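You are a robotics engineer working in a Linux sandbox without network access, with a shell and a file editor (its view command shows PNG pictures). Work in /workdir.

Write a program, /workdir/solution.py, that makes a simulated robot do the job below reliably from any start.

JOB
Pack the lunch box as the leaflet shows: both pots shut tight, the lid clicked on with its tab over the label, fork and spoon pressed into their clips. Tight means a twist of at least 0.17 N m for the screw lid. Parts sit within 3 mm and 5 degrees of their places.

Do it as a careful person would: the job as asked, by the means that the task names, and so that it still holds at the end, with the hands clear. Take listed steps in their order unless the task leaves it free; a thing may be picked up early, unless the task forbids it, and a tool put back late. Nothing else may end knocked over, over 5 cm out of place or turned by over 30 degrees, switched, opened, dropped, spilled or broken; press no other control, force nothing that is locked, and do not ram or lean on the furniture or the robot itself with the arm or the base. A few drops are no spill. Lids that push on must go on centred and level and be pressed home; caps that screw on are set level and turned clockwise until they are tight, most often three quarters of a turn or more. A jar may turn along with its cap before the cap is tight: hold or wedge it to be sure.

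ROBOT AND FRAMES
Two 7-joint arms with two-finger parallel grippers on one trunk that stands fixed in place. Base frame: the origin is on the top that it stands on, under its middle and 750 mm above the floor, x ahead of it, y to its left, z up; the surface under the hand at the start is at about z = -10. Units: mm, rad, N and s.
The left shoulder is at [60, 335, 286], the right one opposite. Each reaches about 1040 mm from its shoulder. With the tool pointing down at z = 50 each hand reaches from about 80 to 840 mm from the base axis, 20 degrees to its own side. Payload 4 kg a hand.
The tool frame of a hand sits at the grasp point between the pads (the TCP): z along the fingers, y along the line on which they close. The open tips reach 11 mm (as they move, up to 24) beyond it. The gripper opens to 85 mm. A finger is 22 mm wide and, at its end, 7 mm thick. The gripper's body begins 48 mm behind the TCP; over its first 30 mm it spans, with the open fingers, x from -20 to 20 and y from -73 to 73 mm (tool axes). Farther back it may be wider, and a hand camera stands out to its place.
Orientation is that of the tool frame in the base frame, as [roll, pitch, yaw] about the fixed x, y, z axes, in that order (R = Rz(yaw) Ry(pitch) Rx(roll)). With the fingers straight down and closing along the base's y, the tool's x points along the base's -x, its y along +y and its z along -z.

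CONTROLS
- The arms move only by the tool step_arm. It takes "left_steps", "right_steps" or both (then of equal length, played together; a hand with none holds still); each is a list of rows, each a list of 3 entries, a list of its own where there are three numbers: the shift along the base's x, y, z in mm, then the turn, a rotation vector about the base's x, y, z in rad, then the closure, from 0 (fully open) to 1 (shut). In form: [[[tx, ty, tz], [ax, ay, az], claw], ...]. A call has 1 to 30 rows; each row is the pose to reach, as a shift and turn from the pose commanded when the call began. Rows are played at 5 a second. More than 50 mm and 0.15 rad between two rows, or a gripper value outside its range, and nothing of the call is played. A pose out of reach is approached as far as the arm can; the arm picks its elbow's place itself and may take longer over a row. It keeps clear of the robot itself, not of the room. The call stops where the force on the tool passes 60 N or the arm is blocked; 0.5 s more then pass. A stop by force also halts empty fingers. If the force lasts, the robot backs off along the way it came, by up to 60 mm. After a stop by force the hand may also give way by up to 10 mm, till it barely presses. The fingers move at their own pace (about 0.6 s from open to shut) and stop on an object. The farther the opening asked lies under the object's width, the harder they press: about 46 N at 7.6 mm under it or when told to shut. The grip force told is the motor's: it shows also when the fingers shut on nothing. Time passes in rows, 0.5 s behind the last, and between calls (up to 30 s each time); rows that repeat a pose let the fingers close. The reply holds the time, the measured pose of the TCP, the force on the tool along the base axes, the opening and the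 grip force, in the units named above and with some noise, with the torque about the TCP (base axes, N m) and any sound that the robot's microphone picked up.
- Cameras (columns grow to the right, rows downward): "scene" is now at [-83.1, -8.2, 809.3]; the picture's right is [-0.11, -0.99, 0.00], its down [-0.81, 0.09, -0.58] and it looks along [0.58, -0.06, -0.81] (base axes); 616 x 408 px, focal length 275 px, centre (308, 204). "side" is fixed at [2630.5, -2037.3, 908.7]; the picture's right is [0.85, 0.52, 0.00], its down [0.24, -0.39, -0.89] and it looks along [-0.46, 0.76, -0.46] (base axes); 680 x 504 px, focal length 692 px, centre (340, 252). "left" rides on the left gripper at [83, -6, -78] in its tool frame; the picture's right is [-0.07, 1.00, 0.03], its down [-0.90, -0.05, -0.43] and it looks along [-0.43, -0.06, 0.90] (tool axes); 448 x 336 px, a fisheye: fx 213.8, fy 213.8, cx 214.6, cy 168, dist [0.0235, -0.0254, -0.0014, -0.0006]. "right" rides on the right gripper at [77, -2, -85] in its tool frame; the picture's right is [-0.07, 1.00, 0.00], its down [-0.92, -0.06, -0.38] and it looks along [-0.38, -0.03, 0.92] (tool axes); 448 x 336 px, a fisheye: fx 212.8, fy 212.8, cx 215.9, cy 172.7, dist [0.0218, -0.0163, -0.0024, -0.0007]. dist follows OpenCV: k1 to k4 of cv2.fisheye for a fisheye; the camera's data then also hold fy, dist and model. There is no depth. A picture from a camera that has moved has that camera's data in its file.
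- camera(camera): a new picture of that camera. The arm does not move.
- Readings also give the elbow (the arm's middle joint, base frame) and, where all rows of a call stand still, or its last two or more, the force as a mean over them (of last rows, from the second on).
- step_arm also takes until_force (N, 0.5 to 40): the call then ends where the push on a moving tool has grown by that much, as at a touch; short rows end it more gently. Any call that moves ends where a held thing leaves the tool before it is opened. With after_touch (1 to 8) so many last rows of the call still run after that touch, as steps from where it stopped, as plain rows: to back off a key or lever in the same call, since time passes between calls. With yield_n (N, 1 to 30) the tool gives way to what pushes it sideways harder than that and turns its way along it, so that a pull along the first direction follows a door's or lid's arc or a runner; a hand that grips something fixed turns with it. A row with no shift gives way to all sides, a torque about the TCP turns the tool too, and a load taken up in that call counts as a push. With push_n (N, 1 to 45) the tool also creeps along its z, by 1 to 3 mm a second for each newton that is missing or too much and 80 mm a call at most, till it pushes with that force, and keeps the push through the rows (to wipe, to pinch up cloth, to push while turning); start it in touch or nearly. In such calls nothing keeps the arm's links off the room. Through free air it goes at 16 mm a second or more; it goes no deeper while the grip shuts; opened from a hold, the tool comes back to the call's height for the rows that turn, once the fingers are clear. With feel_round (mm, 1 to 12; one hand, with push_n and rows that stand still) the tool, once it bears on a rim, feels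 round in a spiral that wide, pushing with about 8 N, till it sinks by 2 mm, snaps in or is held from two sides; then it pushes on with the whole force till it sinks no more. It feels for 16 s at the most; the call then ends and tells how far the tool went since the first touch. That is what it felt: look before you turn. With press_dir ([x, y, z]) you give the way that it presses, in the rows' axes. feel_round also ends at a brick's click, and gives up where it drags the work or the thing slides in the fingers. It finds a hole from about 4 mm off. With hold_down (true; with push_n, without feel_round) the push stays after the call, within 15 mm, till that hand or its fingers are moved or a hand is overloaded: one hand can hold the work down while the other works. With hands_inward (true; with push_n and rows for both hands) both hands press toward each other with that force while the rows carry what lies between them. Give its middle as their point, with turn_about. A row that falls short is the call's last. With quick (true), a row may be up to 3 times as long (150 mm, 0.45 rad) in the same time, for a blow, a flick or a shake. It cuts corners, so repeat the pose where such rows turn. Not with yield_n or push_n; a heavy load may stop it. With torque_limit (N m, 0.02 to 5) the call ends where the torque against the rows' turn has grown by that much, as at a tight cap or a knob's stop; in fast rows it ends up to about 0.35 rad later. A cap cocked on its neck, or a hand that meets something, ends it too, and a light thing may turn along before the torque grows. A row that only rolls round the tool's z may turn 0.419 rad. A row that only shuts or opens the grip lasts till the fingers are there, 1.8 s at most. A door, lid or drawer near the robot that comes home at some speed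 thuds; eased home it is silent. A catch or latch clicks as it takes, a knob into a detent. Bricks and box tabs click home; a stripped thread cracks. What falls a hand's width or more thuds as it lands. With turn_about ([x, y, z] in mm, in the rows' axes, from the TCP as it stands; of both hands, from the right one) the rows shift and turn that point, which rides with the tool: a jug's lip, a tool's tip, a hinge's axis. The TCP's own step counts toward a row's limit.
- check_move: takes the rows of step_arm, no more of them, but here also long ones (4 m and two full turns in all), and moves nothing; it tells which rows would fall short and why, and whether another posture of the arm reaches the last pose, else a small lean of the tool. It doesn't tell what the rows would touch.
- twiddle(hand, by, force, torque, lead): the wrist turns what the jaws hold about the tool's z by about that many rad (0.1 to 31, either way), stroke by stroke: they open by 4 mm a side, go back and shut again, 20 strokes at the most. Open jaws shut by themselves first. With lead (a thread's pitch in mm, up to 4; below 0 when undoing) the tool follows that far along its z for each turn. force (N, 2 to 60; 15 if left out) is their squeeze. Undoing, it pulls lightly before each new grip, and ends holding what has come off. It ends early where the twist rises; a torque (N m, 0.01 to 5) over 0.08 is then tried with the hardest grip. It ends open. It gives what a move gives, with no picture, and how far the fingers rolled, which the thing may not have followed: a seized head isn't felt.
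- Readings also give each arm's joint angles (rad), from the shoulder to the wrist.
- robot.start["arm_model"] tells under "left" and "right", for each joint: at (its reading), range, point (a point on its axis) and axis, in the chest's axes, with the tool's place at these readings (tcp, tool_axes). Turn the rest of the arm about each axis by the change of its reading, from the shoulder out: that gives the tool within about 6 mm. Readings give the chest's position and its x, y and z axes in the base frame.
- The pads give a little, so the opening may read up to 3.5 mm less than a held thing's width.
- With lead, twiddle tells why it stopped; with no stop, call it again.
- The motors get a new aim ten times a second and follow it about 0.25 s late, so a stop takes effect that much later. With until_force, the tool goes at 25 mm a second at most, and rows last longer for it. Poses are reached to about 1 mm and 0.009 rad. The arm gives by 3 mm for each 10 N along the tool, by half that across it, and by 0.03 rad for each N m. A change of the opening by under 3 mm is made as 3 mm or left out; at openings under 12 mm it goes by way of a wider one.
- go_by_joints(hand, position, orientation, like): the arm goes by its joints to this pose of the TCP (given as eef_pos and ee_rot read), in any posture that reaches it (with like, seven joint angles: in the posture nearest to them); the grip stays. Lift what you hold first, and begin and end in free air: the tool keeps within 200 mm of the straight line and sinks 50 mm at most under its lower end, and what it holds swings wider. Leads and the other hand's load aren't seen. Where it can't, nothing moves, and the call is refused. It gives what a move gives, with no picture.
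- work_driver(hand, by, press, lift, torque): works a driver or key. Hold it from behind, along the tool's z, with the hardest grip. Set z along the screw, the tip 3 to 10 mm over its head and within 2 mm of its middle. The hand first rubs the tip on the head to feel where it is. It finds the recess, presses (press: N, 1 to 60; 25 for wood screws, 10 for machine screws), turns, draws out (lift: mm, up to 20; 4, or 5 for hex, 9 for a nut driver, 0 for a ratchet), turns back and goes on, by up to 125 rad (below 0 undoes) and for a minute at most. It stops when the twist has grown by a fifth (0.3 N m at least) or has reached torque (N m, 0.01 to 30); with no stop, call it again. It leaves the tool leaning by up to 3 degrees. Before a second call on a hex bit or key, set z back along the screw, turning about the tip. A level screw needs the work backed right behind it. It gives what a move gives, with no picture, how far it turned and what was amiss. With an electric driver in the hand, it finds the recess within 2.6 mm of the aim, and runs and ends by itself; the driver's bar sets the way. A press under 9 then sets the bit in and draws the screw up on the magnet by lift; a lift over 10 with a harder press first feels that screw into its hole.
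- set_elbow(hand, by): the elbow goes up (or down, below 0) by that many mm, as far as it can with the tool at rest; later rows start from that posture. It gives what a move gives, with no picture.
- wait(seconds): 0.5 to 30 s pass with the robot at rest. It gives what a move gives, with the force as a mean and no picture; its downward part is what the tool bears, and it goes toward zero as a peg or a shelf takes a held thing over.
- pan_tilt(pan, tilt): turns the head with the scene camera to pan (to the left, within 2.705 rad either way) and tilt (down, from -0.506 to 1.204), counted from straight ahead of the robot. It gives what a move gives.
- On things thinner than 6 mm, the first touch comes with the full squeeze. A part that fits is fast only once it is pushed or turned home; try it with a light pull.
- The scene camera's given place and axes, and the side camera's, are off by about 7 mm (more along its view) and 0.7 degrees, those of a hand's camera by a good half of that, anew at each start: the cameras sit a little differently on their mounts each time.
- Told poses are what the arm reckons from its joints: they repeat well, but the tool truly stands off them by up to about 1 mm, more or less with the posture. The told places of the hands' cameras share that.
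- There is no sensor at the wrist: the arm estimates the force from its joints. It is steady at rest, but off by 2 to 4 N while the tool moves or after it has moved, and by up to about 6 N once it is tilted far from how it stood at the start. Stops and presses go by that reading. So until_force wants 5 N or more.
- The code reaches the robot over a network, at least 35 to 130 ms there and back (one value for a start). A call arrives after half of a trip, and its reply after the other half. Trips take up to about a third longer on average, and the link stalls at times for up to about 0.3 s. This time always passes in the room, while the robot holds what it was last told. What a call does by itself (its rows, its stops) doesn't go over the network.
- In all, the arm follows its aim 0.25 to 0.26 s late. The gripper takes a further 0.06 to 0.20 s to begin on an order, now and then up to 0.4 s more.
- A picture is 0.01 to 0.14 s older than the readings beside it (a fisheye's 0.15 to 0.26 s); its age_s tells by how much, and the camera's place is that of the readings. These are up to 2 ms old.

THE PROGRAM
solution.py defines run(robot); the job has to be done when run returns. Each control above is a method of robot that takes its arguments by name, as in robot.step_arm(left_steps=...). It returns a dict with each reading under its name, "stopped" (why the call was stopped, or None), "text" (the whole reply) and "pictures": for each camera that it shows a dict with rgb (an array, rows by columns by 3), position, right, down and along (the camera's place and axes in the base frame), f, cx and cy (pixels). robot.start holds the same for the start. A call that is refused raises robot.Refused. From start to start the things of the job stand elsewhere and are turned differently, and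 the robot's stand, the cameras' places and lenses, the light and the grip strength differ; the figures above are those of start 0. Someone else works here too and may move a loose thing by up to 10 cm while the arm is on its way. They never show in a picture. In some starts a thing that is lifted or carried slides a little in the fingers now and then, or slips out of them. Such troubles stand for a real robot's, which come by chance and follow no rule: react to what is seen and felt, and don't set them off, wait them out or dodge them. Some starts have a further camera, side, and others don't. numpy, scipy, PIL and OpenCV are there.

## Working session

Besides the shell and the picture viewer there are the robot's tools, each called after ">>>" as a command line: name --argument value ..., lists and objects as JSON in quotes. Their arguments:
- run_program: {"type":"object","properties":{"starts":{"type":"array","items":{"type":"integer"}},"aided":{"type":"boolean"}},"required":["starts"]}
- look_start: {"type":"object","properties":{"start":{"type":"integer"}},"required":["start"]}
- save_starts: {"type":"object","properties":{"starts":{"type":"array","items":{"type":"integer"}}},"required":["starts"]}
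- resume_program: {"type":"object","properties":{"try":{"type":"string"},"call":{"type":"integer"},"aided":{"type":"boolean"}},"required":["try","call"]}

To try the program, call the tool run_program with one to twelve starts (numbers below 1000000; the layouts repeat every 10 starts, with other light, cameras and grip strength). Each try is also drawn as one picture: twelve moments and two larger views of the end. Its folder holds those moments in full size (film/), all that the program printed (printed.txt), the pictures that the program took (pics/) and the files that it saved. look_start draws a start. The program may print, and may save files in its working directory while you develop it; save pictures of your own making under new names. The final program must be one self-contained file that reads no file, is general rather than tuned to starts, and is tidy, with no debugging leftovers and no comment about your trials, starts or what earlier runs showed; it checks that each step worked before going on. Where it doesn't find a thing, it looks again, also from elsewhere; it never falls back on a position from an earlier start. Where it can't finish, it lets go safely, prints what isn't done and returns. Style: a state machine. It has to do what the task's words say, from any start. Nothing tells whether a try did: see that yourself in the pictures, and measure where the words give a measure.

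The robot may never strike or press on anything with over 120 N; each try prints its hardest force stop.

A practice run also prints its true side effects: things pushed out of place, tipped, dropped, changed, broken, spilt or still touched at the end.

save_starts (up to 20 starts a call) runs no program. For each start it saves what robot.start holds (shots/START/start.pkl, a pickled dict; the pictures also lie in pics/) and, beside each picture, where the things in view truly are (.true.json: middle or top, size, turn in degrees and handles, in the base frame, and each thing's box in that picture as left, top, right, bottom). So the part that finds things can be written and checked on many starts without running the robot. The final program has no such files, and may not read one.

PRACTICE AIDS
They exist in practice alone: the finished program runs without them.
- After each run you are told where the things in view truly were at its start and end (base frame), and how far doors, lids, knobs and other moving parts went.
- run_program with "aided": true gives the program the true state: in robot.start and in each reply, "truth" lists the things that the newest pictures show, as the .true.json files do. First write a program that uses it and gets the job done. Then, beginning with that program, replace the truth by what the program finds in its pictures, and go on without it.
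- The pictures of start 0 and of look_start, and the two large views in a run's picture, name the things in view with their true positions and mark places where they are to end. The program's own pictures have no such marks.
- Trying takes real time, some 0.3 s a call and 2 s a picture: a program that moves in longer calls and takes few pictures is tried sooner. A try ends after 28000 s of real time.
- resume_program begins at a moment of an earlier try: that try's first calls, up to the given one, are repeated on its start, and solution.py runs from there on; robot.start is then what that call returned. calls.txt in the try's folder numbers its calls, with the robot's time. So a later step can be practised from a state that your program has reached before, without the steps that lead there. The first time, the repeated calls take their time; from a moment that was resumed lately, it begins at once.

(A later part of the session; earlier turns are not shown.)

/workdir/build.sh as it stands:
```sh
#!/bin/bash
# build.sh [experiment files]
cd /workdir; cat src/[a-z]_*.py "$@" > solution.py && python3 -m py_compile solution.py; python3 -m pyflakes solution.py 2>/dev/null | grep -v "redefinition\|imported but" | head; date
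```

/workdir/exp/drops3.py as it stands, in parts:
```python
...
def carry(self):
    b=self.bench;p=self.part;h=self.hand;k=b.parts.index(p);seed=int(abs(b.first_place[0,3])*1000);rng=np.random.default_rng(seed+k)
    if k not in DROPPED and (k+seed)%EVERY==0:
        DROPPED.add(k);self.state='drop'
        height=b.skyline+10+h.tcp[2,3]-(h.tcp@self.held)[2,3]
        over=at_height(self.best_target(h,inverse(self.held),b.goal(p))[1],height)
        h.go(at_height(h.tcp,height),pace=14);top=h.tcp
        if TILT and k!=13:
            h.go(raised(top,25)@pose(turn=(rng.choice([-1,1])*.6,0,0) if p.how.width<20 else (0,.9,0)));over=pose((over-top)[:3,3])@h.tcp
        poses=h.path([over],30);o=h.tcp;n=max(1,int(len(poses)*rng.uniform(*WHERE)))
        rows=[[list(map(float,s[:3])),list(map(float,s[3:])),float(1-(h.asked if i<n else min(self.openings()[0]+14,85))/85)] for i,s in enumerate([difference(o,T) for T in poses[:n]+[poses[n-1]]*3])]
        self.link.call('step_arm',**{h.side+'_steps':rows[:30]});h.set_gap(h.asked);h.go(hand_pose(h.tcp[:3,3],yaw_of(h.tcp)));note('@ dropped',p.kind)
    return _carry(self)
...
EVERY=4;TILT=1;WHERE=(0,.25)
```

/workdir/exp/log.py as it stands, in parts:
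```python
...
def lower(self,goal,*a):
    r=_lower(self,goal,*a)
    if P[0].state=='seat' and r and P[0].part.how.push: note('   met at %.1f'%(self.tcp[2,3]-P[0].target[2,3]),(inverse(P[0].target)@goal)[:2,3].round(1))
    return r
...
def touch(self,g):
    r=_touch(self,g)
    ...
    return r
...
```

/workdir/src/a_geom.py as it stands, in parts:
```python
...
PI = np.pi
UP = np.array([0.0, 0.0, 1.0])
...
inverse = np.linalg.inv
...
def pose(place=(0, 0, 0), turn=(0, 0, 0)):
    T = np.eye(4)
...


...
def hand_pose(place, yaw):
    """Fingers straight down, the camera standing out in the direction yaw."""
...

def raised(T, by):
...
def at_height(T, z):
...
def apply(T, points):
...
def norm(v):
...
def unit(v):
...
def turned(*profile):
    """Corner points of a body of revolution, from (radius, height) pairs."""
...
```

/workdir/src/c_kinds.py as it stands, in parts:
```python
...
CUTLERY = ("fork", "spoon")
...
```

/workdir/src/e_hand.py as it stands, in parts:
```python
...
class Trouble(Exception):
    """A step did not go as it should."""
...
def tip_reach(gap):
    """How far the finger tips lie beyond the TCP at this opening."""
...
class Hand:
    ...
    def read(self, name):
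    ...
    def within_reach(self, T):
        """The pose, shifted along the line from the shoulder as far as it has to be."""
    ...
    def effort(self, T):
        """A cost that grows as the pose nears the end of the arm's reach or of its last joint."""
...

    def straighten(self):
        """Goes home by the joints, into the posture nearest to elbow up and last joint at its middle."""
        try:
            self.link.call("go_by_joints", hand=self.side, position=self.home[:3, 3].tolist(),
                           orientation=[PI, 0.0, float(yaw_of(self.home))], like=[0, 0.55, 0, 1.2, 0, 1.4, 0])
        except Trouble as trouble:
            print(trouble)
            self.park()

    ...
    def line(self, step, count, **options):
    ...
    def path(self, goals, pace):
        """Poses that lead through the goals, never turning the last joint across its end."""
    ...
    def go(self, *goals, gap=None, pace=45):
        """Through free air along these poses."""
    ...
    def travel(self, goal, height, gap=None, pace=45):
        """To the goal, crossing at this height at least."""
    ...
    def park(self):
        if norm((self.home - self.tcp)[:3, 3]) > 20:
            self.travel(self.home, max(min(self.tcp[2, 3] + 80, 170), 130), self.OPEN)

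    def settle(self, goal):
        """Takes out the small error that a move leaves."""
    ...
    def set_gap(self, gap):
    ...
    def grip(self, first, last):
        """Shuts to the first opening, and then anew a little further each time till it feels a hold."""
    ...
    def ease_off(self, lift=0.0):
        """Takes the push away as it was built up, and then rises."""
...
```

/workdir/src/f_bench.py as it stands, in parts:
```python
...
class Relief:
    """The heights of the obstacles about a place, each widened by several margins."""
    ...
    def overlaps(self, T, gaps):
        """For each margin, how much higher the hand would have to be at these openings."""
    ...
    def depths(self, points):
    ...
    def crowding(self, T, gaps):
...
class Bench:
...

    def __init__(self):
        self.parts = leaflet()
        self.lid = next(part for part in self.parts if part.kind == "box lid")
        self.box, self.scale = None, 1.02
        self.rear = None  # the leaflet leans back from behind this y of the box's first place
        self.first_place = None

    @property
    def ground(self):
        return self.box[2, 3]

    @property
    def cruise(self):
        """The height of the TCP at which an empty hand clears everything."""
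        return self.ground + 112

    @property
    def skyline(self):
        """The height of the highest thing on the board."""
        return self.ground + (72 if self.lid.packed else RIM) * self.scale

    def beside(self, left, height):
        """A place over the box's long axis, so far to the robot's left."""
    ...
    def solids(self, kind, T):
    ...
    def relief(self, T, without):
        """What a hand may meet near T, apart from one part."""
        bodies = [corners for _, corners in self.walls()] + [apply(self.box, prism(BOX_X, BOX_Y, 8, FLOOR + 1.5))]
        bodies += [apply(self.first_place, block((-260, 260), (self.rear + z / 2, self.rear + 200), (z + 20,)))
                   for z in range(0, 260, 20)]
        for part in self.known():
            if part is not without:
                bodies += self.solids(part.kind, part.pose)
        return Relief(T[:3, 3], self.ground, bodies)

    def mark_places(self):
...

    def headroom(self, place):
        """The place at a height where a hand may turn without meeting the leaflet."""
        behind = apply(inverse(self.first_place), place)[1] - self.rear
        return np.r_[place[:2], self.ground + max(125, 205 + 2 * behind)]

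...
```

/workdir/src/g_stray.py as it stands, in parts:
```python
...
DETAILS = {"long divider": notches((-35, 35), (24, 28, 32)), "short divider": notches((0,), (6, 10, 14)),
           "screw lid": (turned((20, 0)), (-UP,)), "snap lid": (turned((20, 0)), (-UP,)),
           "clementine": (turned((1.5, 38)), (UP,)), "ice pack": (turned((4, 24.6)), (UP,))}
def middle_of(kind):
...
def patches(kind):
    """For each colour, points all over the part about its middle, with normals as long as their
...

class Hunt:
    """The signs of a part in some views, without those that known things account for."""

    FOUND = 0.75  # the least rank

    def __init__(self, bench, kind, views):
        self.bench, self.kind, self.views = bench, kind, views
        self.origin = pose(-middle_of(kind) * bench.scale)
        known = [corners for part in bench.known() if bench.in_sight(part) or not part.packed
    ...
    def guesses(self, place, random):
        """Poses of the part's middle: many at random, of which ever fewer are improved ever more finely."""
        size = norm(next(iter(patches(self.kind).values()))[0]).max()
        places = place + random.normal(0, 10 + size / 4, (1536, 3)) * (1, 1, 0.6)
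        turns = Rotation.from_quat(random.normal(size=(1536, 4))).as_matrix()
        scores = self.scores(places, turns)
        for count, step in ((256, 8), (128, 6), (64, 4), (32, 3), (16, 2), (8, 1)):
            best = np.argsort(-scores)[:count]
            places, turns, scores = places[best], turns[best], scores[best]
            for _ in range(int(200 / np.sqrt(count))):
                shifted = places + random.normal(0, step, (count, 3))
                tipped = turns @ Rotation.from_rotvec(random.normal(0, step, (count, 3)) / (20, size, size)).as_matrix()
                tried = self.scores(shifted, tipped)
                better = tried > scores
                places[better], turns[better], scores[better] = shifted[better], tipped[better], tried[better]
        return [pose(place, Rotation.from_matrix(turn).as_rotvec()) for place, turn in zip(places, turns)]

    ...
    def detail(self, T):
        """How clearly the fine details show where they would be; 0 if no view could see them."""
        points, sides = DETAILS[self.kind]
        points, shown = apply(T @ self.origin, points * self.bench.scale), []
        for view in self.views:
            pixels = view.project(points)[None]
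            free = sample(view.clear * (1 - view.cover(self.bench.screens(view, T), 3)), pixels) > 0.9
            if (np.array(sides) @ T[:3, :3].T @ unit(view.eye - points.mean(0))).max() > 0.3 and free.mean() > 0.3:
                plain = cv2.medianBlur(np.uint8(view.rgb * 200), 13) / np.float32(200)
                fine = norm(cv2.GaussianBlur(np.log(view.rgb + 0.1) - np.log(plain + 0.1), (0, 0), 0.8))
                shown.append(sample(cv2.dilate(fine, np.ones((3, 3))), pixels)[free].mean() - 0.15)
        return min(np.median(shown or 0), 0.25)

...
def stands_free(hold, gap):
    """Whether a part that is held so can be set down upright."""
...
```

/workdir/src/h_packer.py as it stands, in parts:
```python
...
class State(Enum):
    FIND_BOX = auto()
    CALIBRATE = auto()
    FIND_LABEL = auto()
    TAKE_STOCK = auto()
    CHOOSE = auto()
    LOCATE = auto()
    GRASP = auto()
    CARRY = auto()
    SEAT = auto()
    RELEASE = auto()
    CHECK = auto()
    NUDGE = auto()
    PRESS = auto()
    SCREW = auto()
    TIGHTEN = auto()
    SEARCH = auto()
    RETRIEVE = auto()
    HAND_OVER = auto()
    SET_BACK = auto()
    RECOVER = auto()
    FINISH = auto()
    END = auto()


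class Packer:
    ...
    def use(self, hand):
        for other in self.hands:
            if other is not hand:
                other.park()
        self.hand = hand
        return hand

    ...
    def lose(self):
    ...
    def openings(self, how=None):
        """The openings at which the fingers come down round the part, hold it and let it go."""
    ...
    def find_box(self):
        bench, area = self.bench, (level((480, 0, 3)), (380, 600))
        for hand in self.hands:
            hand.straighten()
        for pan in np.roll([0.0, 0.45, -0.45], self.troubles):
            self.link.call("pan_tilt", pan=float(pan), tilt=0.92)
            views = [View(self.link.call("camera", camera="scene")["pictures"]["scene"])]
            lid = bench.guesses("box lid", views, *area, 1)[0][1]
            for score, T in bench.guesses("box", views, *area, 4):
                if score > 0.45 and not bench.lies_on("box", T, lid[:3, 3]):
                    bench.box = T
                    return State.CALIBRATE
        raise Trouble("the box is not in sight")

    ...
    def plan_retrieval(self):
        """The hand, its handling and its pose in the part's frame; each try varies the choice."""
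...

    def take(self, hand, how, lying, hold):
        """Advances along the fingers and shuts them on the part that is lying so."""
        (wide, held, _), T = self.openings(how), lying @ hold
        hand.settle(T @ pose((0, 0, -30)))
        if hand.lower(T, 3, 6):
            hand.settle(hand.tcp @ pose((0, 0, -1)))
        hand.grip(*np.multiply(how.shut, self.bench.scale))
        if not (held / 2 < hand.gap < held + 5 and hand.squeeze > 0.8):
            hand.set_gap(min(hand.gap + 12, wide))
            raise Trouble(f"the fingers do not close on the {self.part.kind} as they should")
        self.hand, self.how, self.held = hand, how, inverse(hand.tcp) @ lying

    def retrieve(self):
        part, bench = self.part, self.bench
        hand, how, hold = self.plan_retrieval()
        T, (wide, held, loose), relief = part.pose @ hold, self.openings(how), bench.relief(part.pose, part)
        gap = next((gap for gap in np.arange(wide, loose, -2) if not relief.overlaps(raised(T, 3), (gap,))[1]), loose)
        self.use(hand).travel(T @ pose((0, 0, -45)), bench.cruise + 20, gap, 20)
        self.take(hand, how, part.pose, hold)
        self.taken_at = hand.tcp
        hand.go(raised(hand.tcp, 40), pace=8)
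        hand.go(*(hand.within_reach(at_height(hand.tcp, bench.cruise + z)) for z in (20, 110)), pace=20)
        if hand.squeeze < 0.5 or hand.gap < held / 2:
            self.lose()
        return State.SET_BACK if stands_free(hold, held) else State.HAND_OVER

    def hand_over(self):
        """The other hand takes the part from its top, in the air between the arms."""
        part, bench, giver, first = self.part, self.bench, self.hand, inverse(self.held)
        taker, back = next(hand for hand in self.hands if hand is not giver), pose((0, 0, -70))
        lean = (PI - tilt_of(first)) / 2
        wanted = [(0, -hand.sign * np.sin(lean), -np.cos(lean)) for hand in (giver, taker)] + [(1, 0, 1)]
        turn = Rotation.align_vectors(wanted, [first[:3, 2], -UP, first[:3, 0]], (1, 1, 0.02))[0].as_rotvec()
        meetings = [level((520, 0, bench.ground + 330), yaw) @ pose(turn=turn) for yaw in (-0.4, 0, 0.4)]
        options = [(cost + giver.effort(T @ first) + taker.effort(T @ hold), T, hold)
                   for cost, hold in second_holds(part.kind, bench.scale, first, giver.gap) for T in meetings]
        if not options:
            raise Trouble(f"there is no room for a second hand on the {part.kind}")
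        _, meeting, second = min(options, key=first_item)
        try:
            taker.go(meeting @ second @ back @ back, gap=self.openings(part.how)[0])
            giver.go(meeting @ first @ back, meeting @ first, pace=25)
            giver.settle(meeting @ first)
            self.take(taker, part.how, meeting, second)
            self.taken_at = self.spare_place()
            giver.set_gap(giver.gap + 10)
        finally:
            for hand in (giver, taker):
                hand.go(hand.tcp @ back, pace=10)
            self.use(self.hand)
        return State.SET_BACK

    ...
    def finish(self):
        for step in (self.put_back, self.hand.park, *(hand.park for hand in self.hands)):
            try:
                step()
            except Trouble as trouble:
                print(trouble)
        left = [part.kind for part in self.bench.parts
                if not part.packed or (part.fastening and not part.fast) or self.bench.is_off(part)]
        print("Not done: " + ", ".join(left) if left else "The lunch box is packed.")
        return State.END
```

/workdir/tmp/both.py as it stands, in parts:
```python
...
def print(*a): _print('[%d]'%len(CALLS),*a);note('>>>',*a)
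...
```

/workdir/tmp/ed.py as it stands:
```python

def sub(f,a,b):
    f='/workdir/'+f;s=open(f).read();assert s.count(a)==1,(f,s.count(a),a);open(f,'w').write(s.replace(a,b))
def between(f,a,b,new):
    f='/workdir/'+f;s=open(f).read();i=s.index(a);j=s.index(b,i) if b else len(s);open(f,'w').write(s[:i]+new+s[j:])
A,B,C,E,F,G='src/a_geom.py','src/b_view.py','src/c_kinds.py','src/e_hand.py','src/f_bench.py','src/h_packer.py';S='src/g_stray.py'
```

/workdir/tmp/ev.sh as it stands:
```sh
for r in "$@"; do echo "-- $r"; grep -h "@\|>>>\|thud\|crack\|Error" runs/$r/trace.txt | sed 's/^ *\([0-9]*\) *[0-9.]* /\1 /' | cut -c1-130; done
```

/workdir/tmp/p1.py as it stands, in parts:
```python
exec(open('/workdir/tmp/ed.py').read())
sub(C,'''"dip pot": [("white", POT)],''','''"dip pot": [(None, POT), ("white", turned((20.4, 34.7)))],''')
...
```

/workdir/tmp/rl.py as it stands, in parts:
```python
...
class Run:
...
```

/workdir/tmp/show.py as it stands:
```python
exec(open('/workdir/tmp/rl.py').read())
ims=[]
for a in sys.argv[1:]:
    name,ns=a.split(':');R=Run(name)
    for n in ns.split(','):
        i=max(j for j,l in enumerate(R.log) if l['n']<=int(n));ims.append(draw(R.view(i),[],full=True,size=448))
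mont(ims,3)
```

```bash
cd /workdir && q() { Q=1 python3 tmp/calls.py "$@" | grep -v cam | sed 's/F \[.*\] g/g/' | cut -c1-150; }; q 032_start65 187 192; q 032_start65 508 512; q 032_start65 1004 1010;  q 032_start66 185 193; q 032_start66 286 292; python3 - <<'E'
exec(open('/workdir/tmp/rl.py').read())
for r,n in (('032_start65',192),('032_start65',1010),('032_start66',192),('032_start66',193),('032_start66',292)): print(Run(r).calls[n-1]['extra'])
E
```

```text
187 310.6 l [363.  316.5  40.1] lean [0. 0.] g 44.7 0.6 q [ 0.2  0.5  0.3  2.3 -0.4  0.3  0.5] n 3  
188 311.8 l [363.  316.5  40.1] lean [0. 0.] g 48.3 0.0 q [ 0.2  0.5  0.3  2.3 -0.4  0.3  0.5] n 3  
189 313.2 l [363.  316.5  40.1] lean [0. 0.] g 44.7 3.2 q [ 0.2  0.5  0.3  2.3 -0.4  0.3  0.5] n 3  
191 315.4 l [362.9 316.5 101.7] lean [0.1 0. ] g 44.7 2.8 q [ 0.4  0.4  0.4  2.3 -0.3  0.6  0.4] n 6  
192 317.1 l [363.6 316.  109.9] lean [16.9  0.2] g 44.7 3.1 q [ 0.   0.2  0.   2.5 -0.4  0.1  0.5] n 8  
508 807.4 l [457.1 263.5  33.5] lean [-0.3 -0.2] g 68.7 0.0 q [ 0.2  0.7  0.1  2.  -0.1  0.5  0. ] n 1  
509 808.8 l [457.5 263.7  34.9] lean [ 0.  -0.2] g 38.7 2.2 q [ 0.2  0.6  0.1  2.  -0.1  0.5  0. ] n 3  
511 811.1 l [457.1 263.4  96.4] lean [-0.1 -0.3] g 38.1 0.6 q [ 0.2  0.5  0.1  2.  -0.   0.7  0. ] n 6  
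512 813.0 l [457.  263.8 112.8] lean [32.4 -0.6] g 38.1 0.6 q [ 0.2  0.4 -0.   2.5 -0.2 -0.4  0.1] n 8  
1004 1643.4 l [474.3  78.9  58.1] lean [-0.1 -0. ] g 24.3 0.1 q [ 3.  -1.2  1.9  1.7  1.2  1.2 -0.8] n 8 6 row 3 (left hand): the force on the tool ch
1005 1644.2 l [474.2  79.1  58.1] lean [0.1 0. ] g 24.3 0.5 q [ 3.  -1.2  1.9  1.7  1.2  1.2 -0.8] n 1  
1006 1644.9 l [474.1  79.1  58. ] lean [0.1 0. ] g 24.3 0.1 q [ 3.  -1.2  1.9  1.7  1.2  1.2 -0.8] n 1  
1007 1646.1 l [474.4  79.1  58. ] lean [ 0.1 -0. ] g 24.3 0.8 q [ 3.  -1.1  1.9  1.7  1.2  1.2 -0.8] n 3  
1008 1647.5 l [475.5  79.3  70.5] lean [ 0.2 -0. ] g 24.3 0.0 q [ 3.  -1.1  1.8  1.7  1.2  1.3 -0.8] n 4  
1009 1648.9 l [475.4  78.9 116.4] lean [0.2 0. ] g 24.3 0.1 q [ 3.  -1.1  1.8  1.7  1.1  1.3 -0.8] n 4  
1010 1650.7 l [459.5  34.1 120.3] lean [0.2 0.1] g 85.2 0.1 q [ 3.1 -1.2  1.6  1.6  1.2  1.5 -0.4] n 7  
185 345.5 r [ 674.  -113.9  125.2] lean [ 0.1 -0.4] g 84.8 0.1 q [ 0.3  1.  -0.   0.9  0.   1.3  0.8] n 13  
187 349.4 r [603.9  34.1 128.7] lean [0.1 0.2] g 84.8 0.0 q [ 0.5  1.  -0.4  0.8  0.3  1.3  2.1] n 14  
189 353.2 r [603.7  33.6 169.3] lean [0.1 0.3] g 84.8 0.1 q [ 0.5  1.  -0.4  0.8  0.3  1.4  2.2] n 4  
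190 358.7 r [ 564.5 -442.6  273.4] lean [ 0.3 -0.1] g 84.8 0.2 q [-0.1  0.5  0.3  1.3 -0.1  1.4  0.3] n 21  
191 360.1 r [ 560.1 -499.4  285.4] lean [-0.1 -0.2] g 84.8 0.1 q [-0.1  0.6  0.4  1.2 -0.2  1.4  0.2] n 3  
192 364.9 l [512.4 109.8 181.4] lean [ 4.1 -5.2] g 52.4 0.1 q [ 3.1 -0.7  2.2  1.6  0.8  1.2 -1. ] n 21  
193 366.3 l [507.5  64.4 169.8] lean [ 4.6 -5.5] g 52.4 0.0 q [ 3.1 -1.1  1.6  1.5  1.2  1.6 -1.3] n 13  
286 574.9 l [543.4  36.1 367.2] lean [ 1.  40.6] g 2.8 36.8 q [ 2.6 -0.8  1.7  1.4  0.3  1.  -0.7] n 3  
287 576.4 r [496.2  -0.4 357.9] lean [  1.2 -40.3] g 48.0 0.1 q [ 0.1  0.4 -0.2  1.5 -0.8  1.1  0. ] n 3  
288 579.5 r [495.2 -49.2 406.9] lean [  1.2 -40.3] g 48.0 0.1 q [ 0.   0.3 -0.1  1.5 -0.8  1.3  0. ] n 9  
289 582.0 l [542.7  85.4 417. ] lean [ 0.9 40.8] g 2.8 36.8 q [ 2.5 -0.8  1.6  1.3  0.2  1.2 -0.6] n 9  
290 585.1 r [ 559.9 -499.9  286.1] lean [-0.4 -0.1] g 84.8 0.1 q [-0.2  0.6  0.2  1.2 -0.1  1.4  0.1] n 12  
291 588.2 l [436.8 -46.7 259.8] lean [ 0.4 18.9] g 2.8 36.5 q [ 3.1 -1.   1.6  1.4  0.7  1.4 -0.7] n 21  
292 589.2 l [436.9 -46.7 233.4] lean [ 0.4 18.9] g 2.8 36.2 q [ 3.1 -1.   1.7  1.4  0.7  1.3 -0.7] n 2  
[]
[]
[]
[]
[]
```

```bash
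cd /workdir && python3 - <<'E'
exec(open('/workdir/tmp/rl.py').read())
for f in sorted(glob.glob('runs/02[2-9]_*')+glob.glob('runs/03*')):
    R=Run(os.path.basename(f));C=R.calls
    if not C: continue
    q=np.array([c['q'] for c in C]);bad=[i for i in range(4,len(C)) if abs(q[i,0])>1.5 or q[i,1]<0.05]
    if bad:
        i=bad[0];st=[l['state'] for l in R.log if l['n']>i][:1];print(R.name,len(bad),i+1,st,C[i]['side'],C[i-2]['tcp'][:3,3].round(),C[i]['tcp'][:3,3].round(),q[i].round(1),'max',abs(q[4:,0]).max().round(1))
E
```

```text
022_start26 15 55 ['take_stock'] left [ 550. -206.  227.] [321.  98. 226.] [ 1.6  0.3  1.1  1.9 -0.3  1.1 -1.9] max 1.7
027_start46 4 373 ['take_stock'] left [ 560. -495.  286.] [318.  99. 226.] [ 1.6  0.3  1.1  2.  -0.3  1.1 -1.9] max 1.6
028_start48 2 289 ['search'] left [319. 260. 131.] [234. 119. 286.] [ 0.3 -0.  -0.6  2.  -0.   1.2  0.8] max 1.3
028_start51 17 274 ['search'] left [237. -38. 175.] [133.  98. 185.] [ 1.   0.  -0.3  2.3  0.   0.8  0.8] max 1.8
029_start54 4 518 ['search'] left [369.  43. 128.] [368.  43. 127.] [ 1.5  0.8  1.3  1.9 -0.9  1.1 -1.5] max 1.5
029_start56 14 204 ['take_stock'] left [282. 144. 262.] [283. 144. 261.] [-0.   0.  -0.7  2.   0.   1.1  0.8] max 1.4
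029_start57 8 220 ['search'] right [346.  86. 130.] [345.  86. 130.] [ 1.5  0.8  1.   1.6 -0.7  1.1 -1.7] max 1.9
030_start61 23 295 ['take_stock'] left [281. 137. 266.] [281. 137. 265.] [ 0.1  0.  -0.6  2.   0.   1.1 -0.8] max 1.7
031_start63 2 360 ['search'] right [462.   3. 127.] [342.   6. 161.] [ 1.6  0.7  1.1  1.8 -0.6  1.1 -1.7] max 1.6
032_start65 192 735 ['search'] left [397. 218. 130.] [225. 234. 280.] [ 1.2 -0.3  0.5  2.2  0.2  1.3  0.5] max 3.1
032_start66 57 56 ['take_stock'] left [ 549. -207.  226.] [320.  98. 226.] [ 1.6  0.3  1.1  2.  -0.3  1.1 -2. ] max 3.1
```

```bash
cd /workdir && cat > tmp/e.py <<'E'
exec(open('/workdir/tmp/ed.py').read())
sub(E,'''    def straighten(self):
''','''    @property
    def wound_up(self):
        """Whether the shoulder has drifted far from its usual posture."""
        first, second, third = self.read("joint angles")[:3]
        return abs(first) > 1.6 or second < 0.05 or abs(third) > 1.2

    def straighten(self):
''')
sub(E,'''            print(trouble)
            self.park()
''','''            print(trouble)
''')
sub(E,'''170), 130), self.OPEN)
''','''170), 130))
        if self.wound_up:
            self.straighten()
''')
sub(G,'''            hand.straighten()
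''','''            hand.straighten()
            hand.park()
''')
sub(G,'''        for other in self.hands:
            if other is not hand:
''','''        for other in sorted(self.hands, key=lambda other: other is hand):
            if other is not hand or other.wound_up:
''')
sub(F,'''        return Relief(T[:3, 3], self.ground, bodies)
''','''        lowest = np.vstack(self.solids(without.kind, T))[:, 2].min()
        return Relief(T[:3, 3], self.ground if lowest > self.ground - 5 else lowest - 1, bodies)
''')
sub(F,'''"""What a hand may meet near T, apart from one part."""''','''"""What a hand may meet round a part that lies at T."""''')
sub(F,'''    def headroom(''','''    def outward(self, place):
        """The direction away from the board, at a place beside it."""
        return self.first_place[:3, :3] @ unit((apply(inverse(self.first_place), place) / (350, 130, np.inf)) ** 3)

    def headroom(''')
sub(S,'''class Hunt:''','''def surface(kind, scale):
    return (next(iter(patches(kind).values()))[0] + middle_of(kind)) * scale


class Hunt:''')
sub(S,"size = norm(next(iter(patches(self.kind).values()))[0]).max()","size = norm(surface(self.kind, 1) - middle_of(self.kind)).max()")
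sub(S,"[free].mean() - 0.15)","[free].mean() - faint)")
sub(S,"        points, sides = DETAILS[self.kind]\n","        (points, sides), faint = DETAILS[self.kind], 0.17 if \"lid\" in self.kind else 0.1\n")
between(G,'''    def take(self''','''    def hand_over(''','''    def take(self, hand, how, lying, hold):
        """Advances along the fingers and shuts them on the part that is lying so; tells whether they hold it."""
        (_, held, _), T, opening = self.openings(how), lying @ hold, hand.asked
        hand.settle(T @ pose((0, 0, -30)))
        if hand.lower(T, 3, 6):
            hand.settle(hand.tcp @ pose((0, 0, -1)))
        if norm((hand.tcp - T)[:3, 3]) < 7:
            hand.grip(*np.multiply(how.shut, self.bench.scale))
            if held / 2 < hand.gap < held + 5 and hand.squeeze > 0.8:
                self.hand, self.how, self.held = hand, how, inverse(hand.tcp) @ lying
                return True
        hand.set_gap(opening)
        return False

    def retrieve(self):
        part, bench = self.part, self.bench
        hand, self.how, hold = self.plan_retrieval()
        T, (wide, held, loose), relief = part.pose @ hold, self.openings(), bench.relief(part.pose, part)
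        gap = next((gap for gap in np.arange(wide, loose, -2) if not relief.overlaps(raised(T, 3), (gap,))[1]), loose)
        ready, self.taken_at = T @ pose((0, 0, -50)), T
        self.use(hand).travel(ready, bench.cruise + 20, gap, 20)
        if not self.take(hand, self.how, part.pose, hold):
            hand.go(ready, pace=10)
            if part.how.drag or "divider" in part.kind or part.kind in CUTLERY:
                return State.DRAG
            raise Trouble(f"the fingers get no hold on the {part.kind}")
        hand.go(raised(hand.tcp, 40), pace=8)
        hand.go(*(hand.within_reach(at_height(hand.tcp, bench.cruise + z)) for z in (20, 110)), pace=20)
        if hand.gap < held / 2 or (hand.squeeze < 0.5 and part.kind != "baking cup"):
            self.lose()
        return State.SET_BACK if stands_free(hold, held) else State.HAND_OVER

    def drag(self):
        """Draws the part away from what leaves the fingers no room, which may be the edge of the board."""
        part, bench, hand = self.part, self.bench, self.hand
        relief, points = bench.relief(part.pose, part), apply(part.pose, surface(part.kind, bench.scale))
        low, high = points.min(0), points.max(0)
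        top = np.r_[(low + high)[:2] / 2, high[2] + tip_reach(0)]
        away = bench.outward(top) * (low[2] < bench.ground - 5)
        shift = min(turned((7, 0), (14, 0)), key=lambda shift: 20 * relief.depths(points + shift + UP)[0]
                    + relief.crowding(pose(shift) @ self.taken_at, self.openings()[1:]) - 10 * shift @ away)
        start = min((hand_pose(top, k * PI / 8) for k in range(16)),
                    key=lambda T: hand.effort(T) + relief.crowding(T, (0,)))
        hand.travel(raised(start, 12), bench.cruise, 0, 20)
        hand.touch(raised(start, low[2] - high[2] - 6))
        hand.line(np.r_[shift, 0, 0, 0], norm(shift))
        hand.ease_off(12)
        part.pose = pose(shift) @ part.pose
        return State.CHOOSE

''')
sub(G,'''            self.take(taker, part.how, meeting, second)
''','''            if not self.take(taker, part.how, meeting, second):
                raise Trouble(f"the second hand gets no hold on the {part.kind}")
''')
sub(G,"    HAND_OVER = auto()\n","    DRAG = auto()\n    HAND_OVER = auto()\n")
sub('exp/drops3.py',"else (0,.9,0)","else (0,-.8,0)")
sub('exp/drops3.py',"(k+seed)%EVERY==0","((k+seed)%EVERY==0 if EVERY else k in WHICH)")
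E
python3 tmp/e.py; ./build.sh exp/log.py exp/drops3.py
```

```text
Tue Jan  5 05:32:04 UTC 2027
```

>>> run_program --starts '[64,65,66]' --aided true

```text
start 64: the program ran to its end; ended at 2217 s after 1259 calls; force stops 0; side effects: none; picture: runs/033_start64/film.png
truly, at the start (base frame, mm): long divider middle [338.0, -110.0, 23.0], turned -79.0 degrees; short divider middle [590.0, -157.0, 23.0], turned 66.0 degrees; short divider middle [577.0, 19.0, 23.0], turned 78.0 degrees; dip pot middle [302.0, 222.0, 21.0], turned -1.0 degrees; raisin pot middle [316.0, 160.0, 21.0], turned 21.0 degrees; baking cup middle [491.0, 91.0, 14.0], turned 98.0 degrees; mini quiche middle [409.0, 247.0, 16.0], turned 137.0 degrees; baking cup middle [480.0, 175.0, 14.0], turned 98.0 degrees; mini quiche middle [469.0, 259.0, 16.0], turned 179.0 degrees; clementine middle [327.0, 92.0, 23.0], turned -62.0 degrees; ice pack middle [553.0, 169.0, 16.0], turned -121.0 degrees; snap lid middle [407.0, 176.0, 9.0], turned -25.0 degrees; screw lid middle [425.0, 71.0, 9.0], turned 131.0 degrees; lunch box lid middle [453.0, -332.0, 18.0], turned -87.0 degrees; lunch fork middle [572.0, -330.0, 15.0], turned -89.0 degrees; lunch spoon middle [629.0, -323.0, 15.0], turned 98.0 degrees
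truly, at the end (base frame, mm): long divider middle [469.0, -83.0, 27.0], turned -83.0 degrees; short divider middle [465.0, -47.0, 27.0], turned -173.0 degrees; short divider middle [473.0, -119.0, 27.0], turned 7.0 degrees; dip pot middle [440.0, -159.0, 25.0], turned -15.0 degrees; raisin pot middle [513.0, -150.0, 25.0], turned -41.0 degrees; baking cup middle [439.0, -91.0, 18.0], turned 96.0 degrees; mini quiche middle [505.0, -79.0, 23.0], turned -162.0 degrees; baking cup middle [505.0, -79.0, 18.0], turned -4.0 degrees; mini quiche middle [436.0, -93.0, 31.0], turned -42.0 degrees; clementine middle [327.0, 92.0, 23.0], turned -62.0 degrees; ice pack middle [553.0, 169.0, 16.0], turned -121.0 degrees; snap lid middle [440.0, -159.0, 40.0], turned -40.0 degrees; screw lid middle [513.0, -150.0, 40.0], turned -109.0 degrees; lunch box lid middle [453.0, -332.0, 18.0], turned -87.0 degrees; lunch fork middle [572.0, -330.0, 15.0], turned -89.0 degrees; lunch spoon middle [629.0, -323.0, 15.0], turned 98.0 degrees

start 65: the program ran to its end; ended at 1892 s after 1180 calls; force stops 0; side effects: none; picture: runs/033_start65/film.png
truly, at the start (base frame, mm): long divider middle [327.0, -14.0, 25.0], turned -82.0 degrees; short divider middle [582.0, -90.0, 25.0], turned -59.0 degrees; short divider middle [570.0, 102.0, 25.0], turned -78.0 degrees; dip pot middle [424.0, 354.0, 23.0], turned 171.0 degrees; raisin pot middle [363.0, 317.0, 23.0], turned 3.0 degrees; baking cup middle [468.0, 180.0, 16.0], turned 98.0 degrees; mini quiche middle [300.0, 311.0, 18.0], turned 127.0 degrees; baking cup middle [456.0, 264.0, 16.0], turned 98.0 degrees; mini quiche middle [312.0, 137.0, 18.0], turned -159.0 degrees; clementine middle [308.0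, 227.0, 25.0], turned -172.0 degrees; ice pack middle [529.0, 264.0, 18.0], turned 5.0 degrees; snap lid middle [382.0, 243.0, 11.0], turned 167.0 degrees; screw lid middle [403.0, 163.0, 11.0], turned -8.0 degrees; lunch box lid middle [439.0, -279.0, 20.0], turned -80.0 degrees; lunch fork middle [568.0, -249.0, 16.0], turned -70.0 degrees; lunch spoon middle [605.0, -246.0, 17.0], turned 102.0 degrees
truly, at the end (base frame, mm): long divider middle [446.0, 2.0, 29.0], turned -83.0 degrees; short divider middle [442.0, 38.0, 29.0], turned 7.0 degrees; short divider middle [451.0, -33.0, 29.0], turned 7.0 degrees; dip pot middle [418.0, -73.0, 27.0], turned 125.0 degrees; raisin pot middle [492.0, -65.0, 27.0], turned -112.0 degrees; baking cup middle [409.0, -2.0, 20.0], turned 86.0 degrees; mini quiche middle [409.0, -3.0, 25.0], turned 22.0 degrees; baking cup middle [484.0, 7.0, 20.0], turned 87.0 degrees; mini quiche middle [484.0, 7.0, 25.0], turned 80.0 degrees; clementine middle [399.0, 70.0, 29.0], turned 172.0 degrees; ice pack middle [473.0, 78.0, 22.0], turned 97.0 degrees; snap lid middle [418.0, -73.0, 42.0], turned 61.0 degrees; screw lid middle [492.0, -65.0, 42.0], turned 82.0 degrees; lunch box lid middle [450.0, 3.0, 64.0], turned 97.0 degrees; lunch fork middle [491.0, 6.0, 70.0], turned 97.0 degrees; lunch spoon middle [402.0, -5.0, 70.0], turned 97.0 degrees

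start 66: the program ran to its end; ended at 627 s after 307 calls; force stops 0; side effects: lb long was dropped, not set down; picture: runs/033_start66/film.png
truly, at the start (base frame, mm): long divider middle [333.0, -104.0, 23.0], turned -52.0 degrees; short divider middle [568.0, -59.0, 23.0], turned 116.0 degrees; short divider middle [482.0, 117.0, 23.0], turned -50.0 degrees; dip pot middle [231.0, 13.0, 21.0], turned -165.0 degrees; raisin pot middle [173.0, 83.0, 21.0], turned 43.0 degrees; baking cup middle [367.0, 118.0, 14.0], turned 127.0 degrees; mini quiche middle [185.0, 224.0, 16.0], turned -107.0 degrees; baking cup middle [314.0, 188.0, 14.0], turned 127.0 degrees; mini quiche middle [390.0, 226.0, 16.0], turned -152.0 degrees; clementine middle [122.0, 138.0, 23.0], turned -141.0 degrees; ice pack middle [256.0, 270.0, 16.0], turned -38.0 degrees; snap lid middle [262.0, 133.0, 9.0], turned -16.0 degrees; screw lid middle [296.0, 49.0, 9.0], turned 31.0 degrees; lunch box lid middle [570.0, -288.0, 18.0], turned 133.0 degrees; lunch fork middle [661.0, -217.0, 15.0], turned 127.0 degrees; lunch spoon middle [714.0, -183.0, 15.0], turned 124.0 degrees
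truly, at the end (base frame, mm): long divider middle [288.0, -149.0, -8.0], turned -53.0 degrees; short divider middle [568.0, -59.0, 23.0], turned 116.0 degrees; short divider middle [482.0, 117.0, 23.0], turned -50.0 degrees; dip pot middle [231.0, 13.0, 21.0], turned -165.0 degrees; raisin pot middle [173.0, 83.0, 21.0], turned 43.0 degrees; baking cup middle [367.0, 118.0, 14.0], turned 127.0 degrees; mini quiche middle [185.0, 225.0, 16.0], turned -107.0 degrees; baking cup middle [314.0, 188.0, 14.0], turned 127.0 degrees; mini quiche middle [390.0, 226.0, 16.0], turned -152.0 degrees; clementine middle [122.0, 138.0, 23.0], turned -141.0 degrees; ice pack middle [256.0, 270.0, 16.0], turned -38.0 degrees; snap lid middle [262.0, 133.0, 9.0], turned -16.0 degrees; screw lid middle [296.0, 49.0, 9.0], turned 31.0 degrees; lunch box lid middle [570.0, -288.0, 18.0], turned 133.0 degrees; lunch fork middle [661.0, -217.0, 15.0], turned 127.0 degrees; lunch spoon middle [715.0, -183.0, 15.0], turned 124.0 degrees
```

```bash
cd /workdir && bash tmp/ev.sh $(ls runs | grep ^033) | grep -v "CARRY.*slipped"
```

```text
-- 033_start64
116    !  heard: thud
118 @ dropped short divider
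154 @ found short divider [  87. -122.   20.] tilt 0 true 0 e0  
232 @ found short divider [-104. -139.    8.] tilt 84 true 85 e2 astray 
232 @ plan right w 38.0 lean 7 askew 90
281 @ found short divider [-14. 133.  20.] tilt 0 true 0 e1  
409 >>> CARRY: the right arm fell short by 5 mm
804 @ dropped quiche
843 @ found quiche [334.  23.  13.] tilt 1 true 0 e1  
998 >>> SEARCH: the quiche is not in sight
1067 >>> SEARCH: the quiche is not in sight
1136 >>> SEARCH: the quiche is not in sight
1187 @ found quiche [-1. 41. 29.] tilt 73 true 74 e1 astray 
1187 @ plan left w 47 lean 32 askew 104
1196 >>> RETRIEVE: the quiche has slipped from the fingers
1230 @ found quiche [-12.  32.  28.] tilt 74 true 75 e1 astray 
1230 @ plan left w 47 lean 23 askew 90
1240 >>> RETRIEVE: the quiche has slipped from the fingers
1259 >>> Not done: quiche, ice pack, clementine, box lid, fork, spoon
-- 033_start65
200 @ dropped raisin pot
237 @ found raisin pot [322.  38.  18.] tilt 0 true 0 e1  
288 @ found raisin pot [322.  39.  18.] tilt 0 true 0 e1  
644 @ dropped baking cup
681 @ found baking cup [240. -41.  10.] tilt 0 true 0 e1  
845 @ dropped ice pack
883 @ found ice pack [224. -71.  13.] tilt 0 true 0 e0  
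1090 @ dropped spoon
1128 @ found spoon [-272. -118.   11.] tilt 2 true 1 e1  
1180 >>> The lunch box is packed.
-- 033_start66
77 @ dropped long divider
112 >>> SEARCH: the right arm fell short by 52 mm
150 @ found long divider [ 19. 175.  -7.] tilt 104 true 90 e4 astray 
150 @ plan left w 38.0 lean 14 askew 90
186 @ found long divider [ 17. 176.  -8.] tilt 99 true 90 e3 astray 
186 @ plan left w 38.0 lean 9 askew 90
220 @ found long divider [ 16. 176.  -9.] tilt 98 true 90 e3 astray 
220 @ plan left w 38.0 lean 8 askew 90
254 @ found long divider [ 14. 176.  -9.] tilt 98 true 90 e2 astray 
254 @ plan left w 38.0 lean 8 askew 90
289 @ found long divider [ 14. 176.  -8.] tilt 99 true 90 e3 astray 
289 @ plan left w 38.0 lean 9 askew 90
307 >>> Not done: long divider, short divider, short divider, raisin pot, dip pot, screw lid, snap lid, baking cup, baking cup, qu
```

```bash
cd /workdir && awk '$1>=843 && $1<=1000' runs/033_start64/trace.txt | cut -c1-170; awk '$1>=237 && $1<=290' runs/033_start65/trace.txt | cut -c1-150;  python3 tmp/calls.py 033_start66 151 166 | cut -c1-150; python3 tmp/show.py 033_start66:136,140,146 033_start64:900,912,1175
```

```text
 843 1422.6 @ found quiche [334.  23.  13.] tilt 1 true 0 e1  
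 843 1422.6 search left m 70 72 71 98 99 47 48 52 50 43 47 46 43
 843 1422.6 == LOCATE quiche
 847 1432.2 locate left m 100 true-est [-0.6  0.3 -0.2] yaw 0.0 tilt 0 gap 84.8 0.0 w 0.1
 858 1442.4 grasp left m 83 true-est [ 0.2 -0.9 -1.2] yaw 0.0 tilt 0 gap 46.1 2.1 w 0.1
 861 1447.8    in hand 0.72 [-1.4 -0.2  1.3  0.   0.5  0. ] 0.78 [ 0.  -0.6  0.   0.   1.  -0. ] true-est [ 1.  -0.  -0.4] yaw 0.0 tilt 0 gap 46.1
 863 1449.5    in hand 0.72 [-1.4 -0.2  1.3  0.   0.5  0. ] 0.92 [ 0.2  0.   0.   0.  -0.7 -0. ] true-est [ 0.1 -0.  -1.8] yaw 0.0 tilt 0 gap 46.1
 864 1453.1 carry left m 71 78 82 82 96 80 71 92
 867 1458.0 seat -> RELEASE d [ 0.12 -0.2   5.18] push 0.8 w 1.7 yaw -45
 876 1471.4 check left m 92 75 74 65 89 88 sho[-0.1  3. ]-0.0 dip[ 0.9 -1.1] bak[ 0.7 -1.4] qui[-0.8  1.5] true-est [-0.2  0.7  0.7] yaw 0.0 tilt 0
 876 1471.4 == LOCATE quiche
 880 1477.5 locate left m 53 true-est [-1.3  0.7 -8.2] yaw 0.0 tilt 76 gap 85.3 0.1 w 0.1
 890 1487.0 grasp left m 36 true-est [-2.6 -1.1 -8.2] yaw 0.0 tilt 76 gap 44.8 2.9 w 0.1
 893 1492.1    in hand 0.37 [ 4.4 -0.7 -4.1  0.  -5.6  0. ] 0.49 [ 4.9 -1.3 -3.6  0.  -7.6  0. ] true-est [-1.8 -1.2 -8.5] yaw 0.0 tilt 76 gap 44.8
 895 1493.8    in hand 0.37 [ 4.4 -0.7 -4.1  0.  -5.6  0. ] 0.49 [ 5.4 -1.  -3.7  0.  -7.6  0. ] true-est [-2.5 -0.8 -8.7] yaw 0.0 tilt 76 gap 44.8
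 896 1497.5 carry left m 37 49 82 83 94 95 37 49 93 93
 901 1503.9 seat -> RELEASE d [-0.02 -0.25  5.68] push 0.1 w 1.7 yaw -45
 910 1517.2 check left m 92 74 72 75 66 88 54 54 sho[-0.1  3. ]-0.0 bak[ 0.7 -1.4] bak[-0.3  0.2] qui[-0.7  1.6] qui[-2.  -1.6] true-est [-2.2  1.1  9.7] yaw 0.0 tilt 67
 910 1517.2 == LOCATE quiche
 914 1522.5 locate left m 57 true-est [ 1.   2.1 -9.7] yaw 0.0 tilt 67 gap 85.3 0.0 w 0.2
 927 1536.0 grasp left m 26 true-est [ 0.3  2.8 -8.7] yaw 0.0 tilt 74 gap 43.3 0.5 w 0.2
 930 1541.5    in hand SLID 0.34 [-3.3 -0.4 -0.7  0.  -1.6 -0. ] 0.12 [-5.5 -0.5 -2.6  0.  -3.6  0. ] true-est [42.7  2.8 47.2] yaw 0.0 tilt 74 gap 43.3
 930 1541.5 >>> CARRY: the quiche has slipped from the fingers
 930 1541.5 recover left 
 947 1571.8 take_stock [('quiche', '')]
 947 1571.8 == SEARCH quiche
 998 1674.7 >>> SEARCH: the quiche is not in sight
 998 1674.7 recover left 
 237  401.4 @ found raisin pot [322.  38.  18.] tilt 0 true 0 e1  
 237  401.4 search left m 88 77 88 73 88 74 46 41 47 48 45 47 42
 237  401.4 == LOCATE raisin pot
 241  411.8 locate left m 78 true-est [-0.1 -0.3  0. ] yaw 0.0 tilt 0 gap 85.2 0.1 w -0.1
 247  421.2    ! stopped in row 3 (left hand): the held thing left the tool; the commanded pose is now the measured one 
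 248  421.2 grasp left m 40 true-est [-0.1 -0.3  0. ] yaw 0.0 tilt 0 gap 44.7 3.2 w -0.1
 249  422.7    ! stopped in row 3 (left hand): the held thing left the tool; the commanded pose is now the measured one 
 252  428.0    in hand SLID 0.48 [ 0.2  0.1 -1.3  0.  -1.3  0. ] 0.02 [-2.   0.5 -1.1  0.   0.5 -0. ] true-est [ 266.9 -331.    62.3] yaw 0.0 tilt 0 g
 252  428.0 >>> CARRY: the raisin pot has slipped from the fingers
 252  428.0 recover left 
 270  461.6 take_stock [('raisin pot', 'true-est [-0.8 -0.6 -0. ] yaw 0.0 tilt 0')]
 270  461.6 == SEARCH raisin pot
 288  506.2 @ found raisin pot [322.  39.  18.] tilt 0 true 0 e1  
 288  506.2 search left m 88 75 77 72 88 73 44 40 47 48 42 39 44
 288  506.2 == LOCATE raisin pot
151 340.6 l [ 272.3 -154.3  134.2] lean [ -0.6 -14.3] F [-0.8 -0.5 -0.6] T [ 0.04  0.03 -0.19] g 46.8 0.0 q  n 21  
152 342.5 l [ 272.3 -154.6   56.9] lean [ -0.5 -14.2] F [-0.6 -2.4 -4. ] T [-0.17  0.05 -0.2 ] g 46.8 0.0 q  n 6  
153 343.9 l [ 275.1 -151.8   36.1] lean [ -0.4 -14. ] F [ 0.8 -4.5 -5.5] T [-0.46 -0.17 -0.01] g 46.8 0.0 q  n 3  
154 344.7 l [ 275.  -151.7   36.5] lean [ -0.8 -14.7] F [-0.1 -2.8 -4.3] T [-0.25  0.   -0.12] g 46.8 0.1 q  n 1  
155 345.5 l [ 275.  -151.5   35.4] lean [ -0.8 -14.4] F [ 0.4 -2.3 -2.7] T [-0.08 -0.27 -0.1 ] g 46.8 0.0 q  n 1  
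156 347.3 l [ 277.4 -150.1   26.2] lean [ -0.6 -14.3] F [ 0.1  0.3 -1.1] T [ 0.14 -0.05 -0.22] g 46.8 0.0 q  n 10 6 row 6 (left hand): the force on th
157 348.8 l [ 278.6 -149.4   22.4] lean [ -0.3 -14.7] F [-0.9 -0.7 -0.1] T [ 0.03  0.06 -0.06] g 46.8 0.0 q  n 10 6 row 4 (left hand): the force on th
158 350.1 l [ 278.4 -149.5   20.7] lean [ -0.4 -14.3] F [ 0.3 -0.3 -0.7] T [ 0.1  -0.08 -0.07] g 46.8 0.0 q  n 8 6 row 4 (left hand): the force on the
159 350.9 l [ 277.3 -149.5   21.7] lean [ -0.4 -14.4] F [ 0.9 -0.5 -0.5] T [-0.   -0.2  -0.02] g 46.8 0.1 q  n 1  
160 351.8 l [ 278.6 -149.6   21.7] lean [ -0.4 -14.4] F [ 0.3  0.4 -0.3] T [ 0.12 -0.2  -0.01] g 46.8 0.0 q  n 1  
161 353.0 l [ 278.5 -149.6   21.7] lean [ -0.4 -14.4] F [ 0.5  0.3 -0.3] T [ 0.12 -0.21 -0.03] g 46.8 0.0 q  n 3  
162 354.6 l [ 271.1 -155.3   56. ] lean [ -0.4 -14.4] F [ 0.7 -0.6  0.5] T [-0.   -0.15 -0.07] g 46.8 0.1 q  n 5  
163 356.3 l [ 271.3 -155.3  114.7] lean [ -0.4 -14.4] F [ 1.2 -0.2  0.6] T [-0.05 -0.16  0.14] g 46.8 0.1 q  n 5  
164 358.9 l [ 281.6 -150.7   38. ] lean [-0.4  0.1] F [ 0.2 -0.5 -1.3] T [-0.08  0.04 -0.09] g 0.0 33.3 q  n 10  
165 361.9 l [ 282.3 -150.5   17.9] lean [0.2 0.2] F [ 0.2 -0.4 -1.2] T [-0.02  0.   -0.14] g 0.0 34.2 q  n 13 6 row 12 (left hand): the force on the t
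166 363.2 l [ 282.5 -150.8   17.8] lean [-0.1 -0.1] F [ 0.6 -0.6 -1.7] T [ 0.04 -0.11 -0.1 ] g 0.0 32.0 q  n 6 6 row 4 (left hand): the force on the t
```

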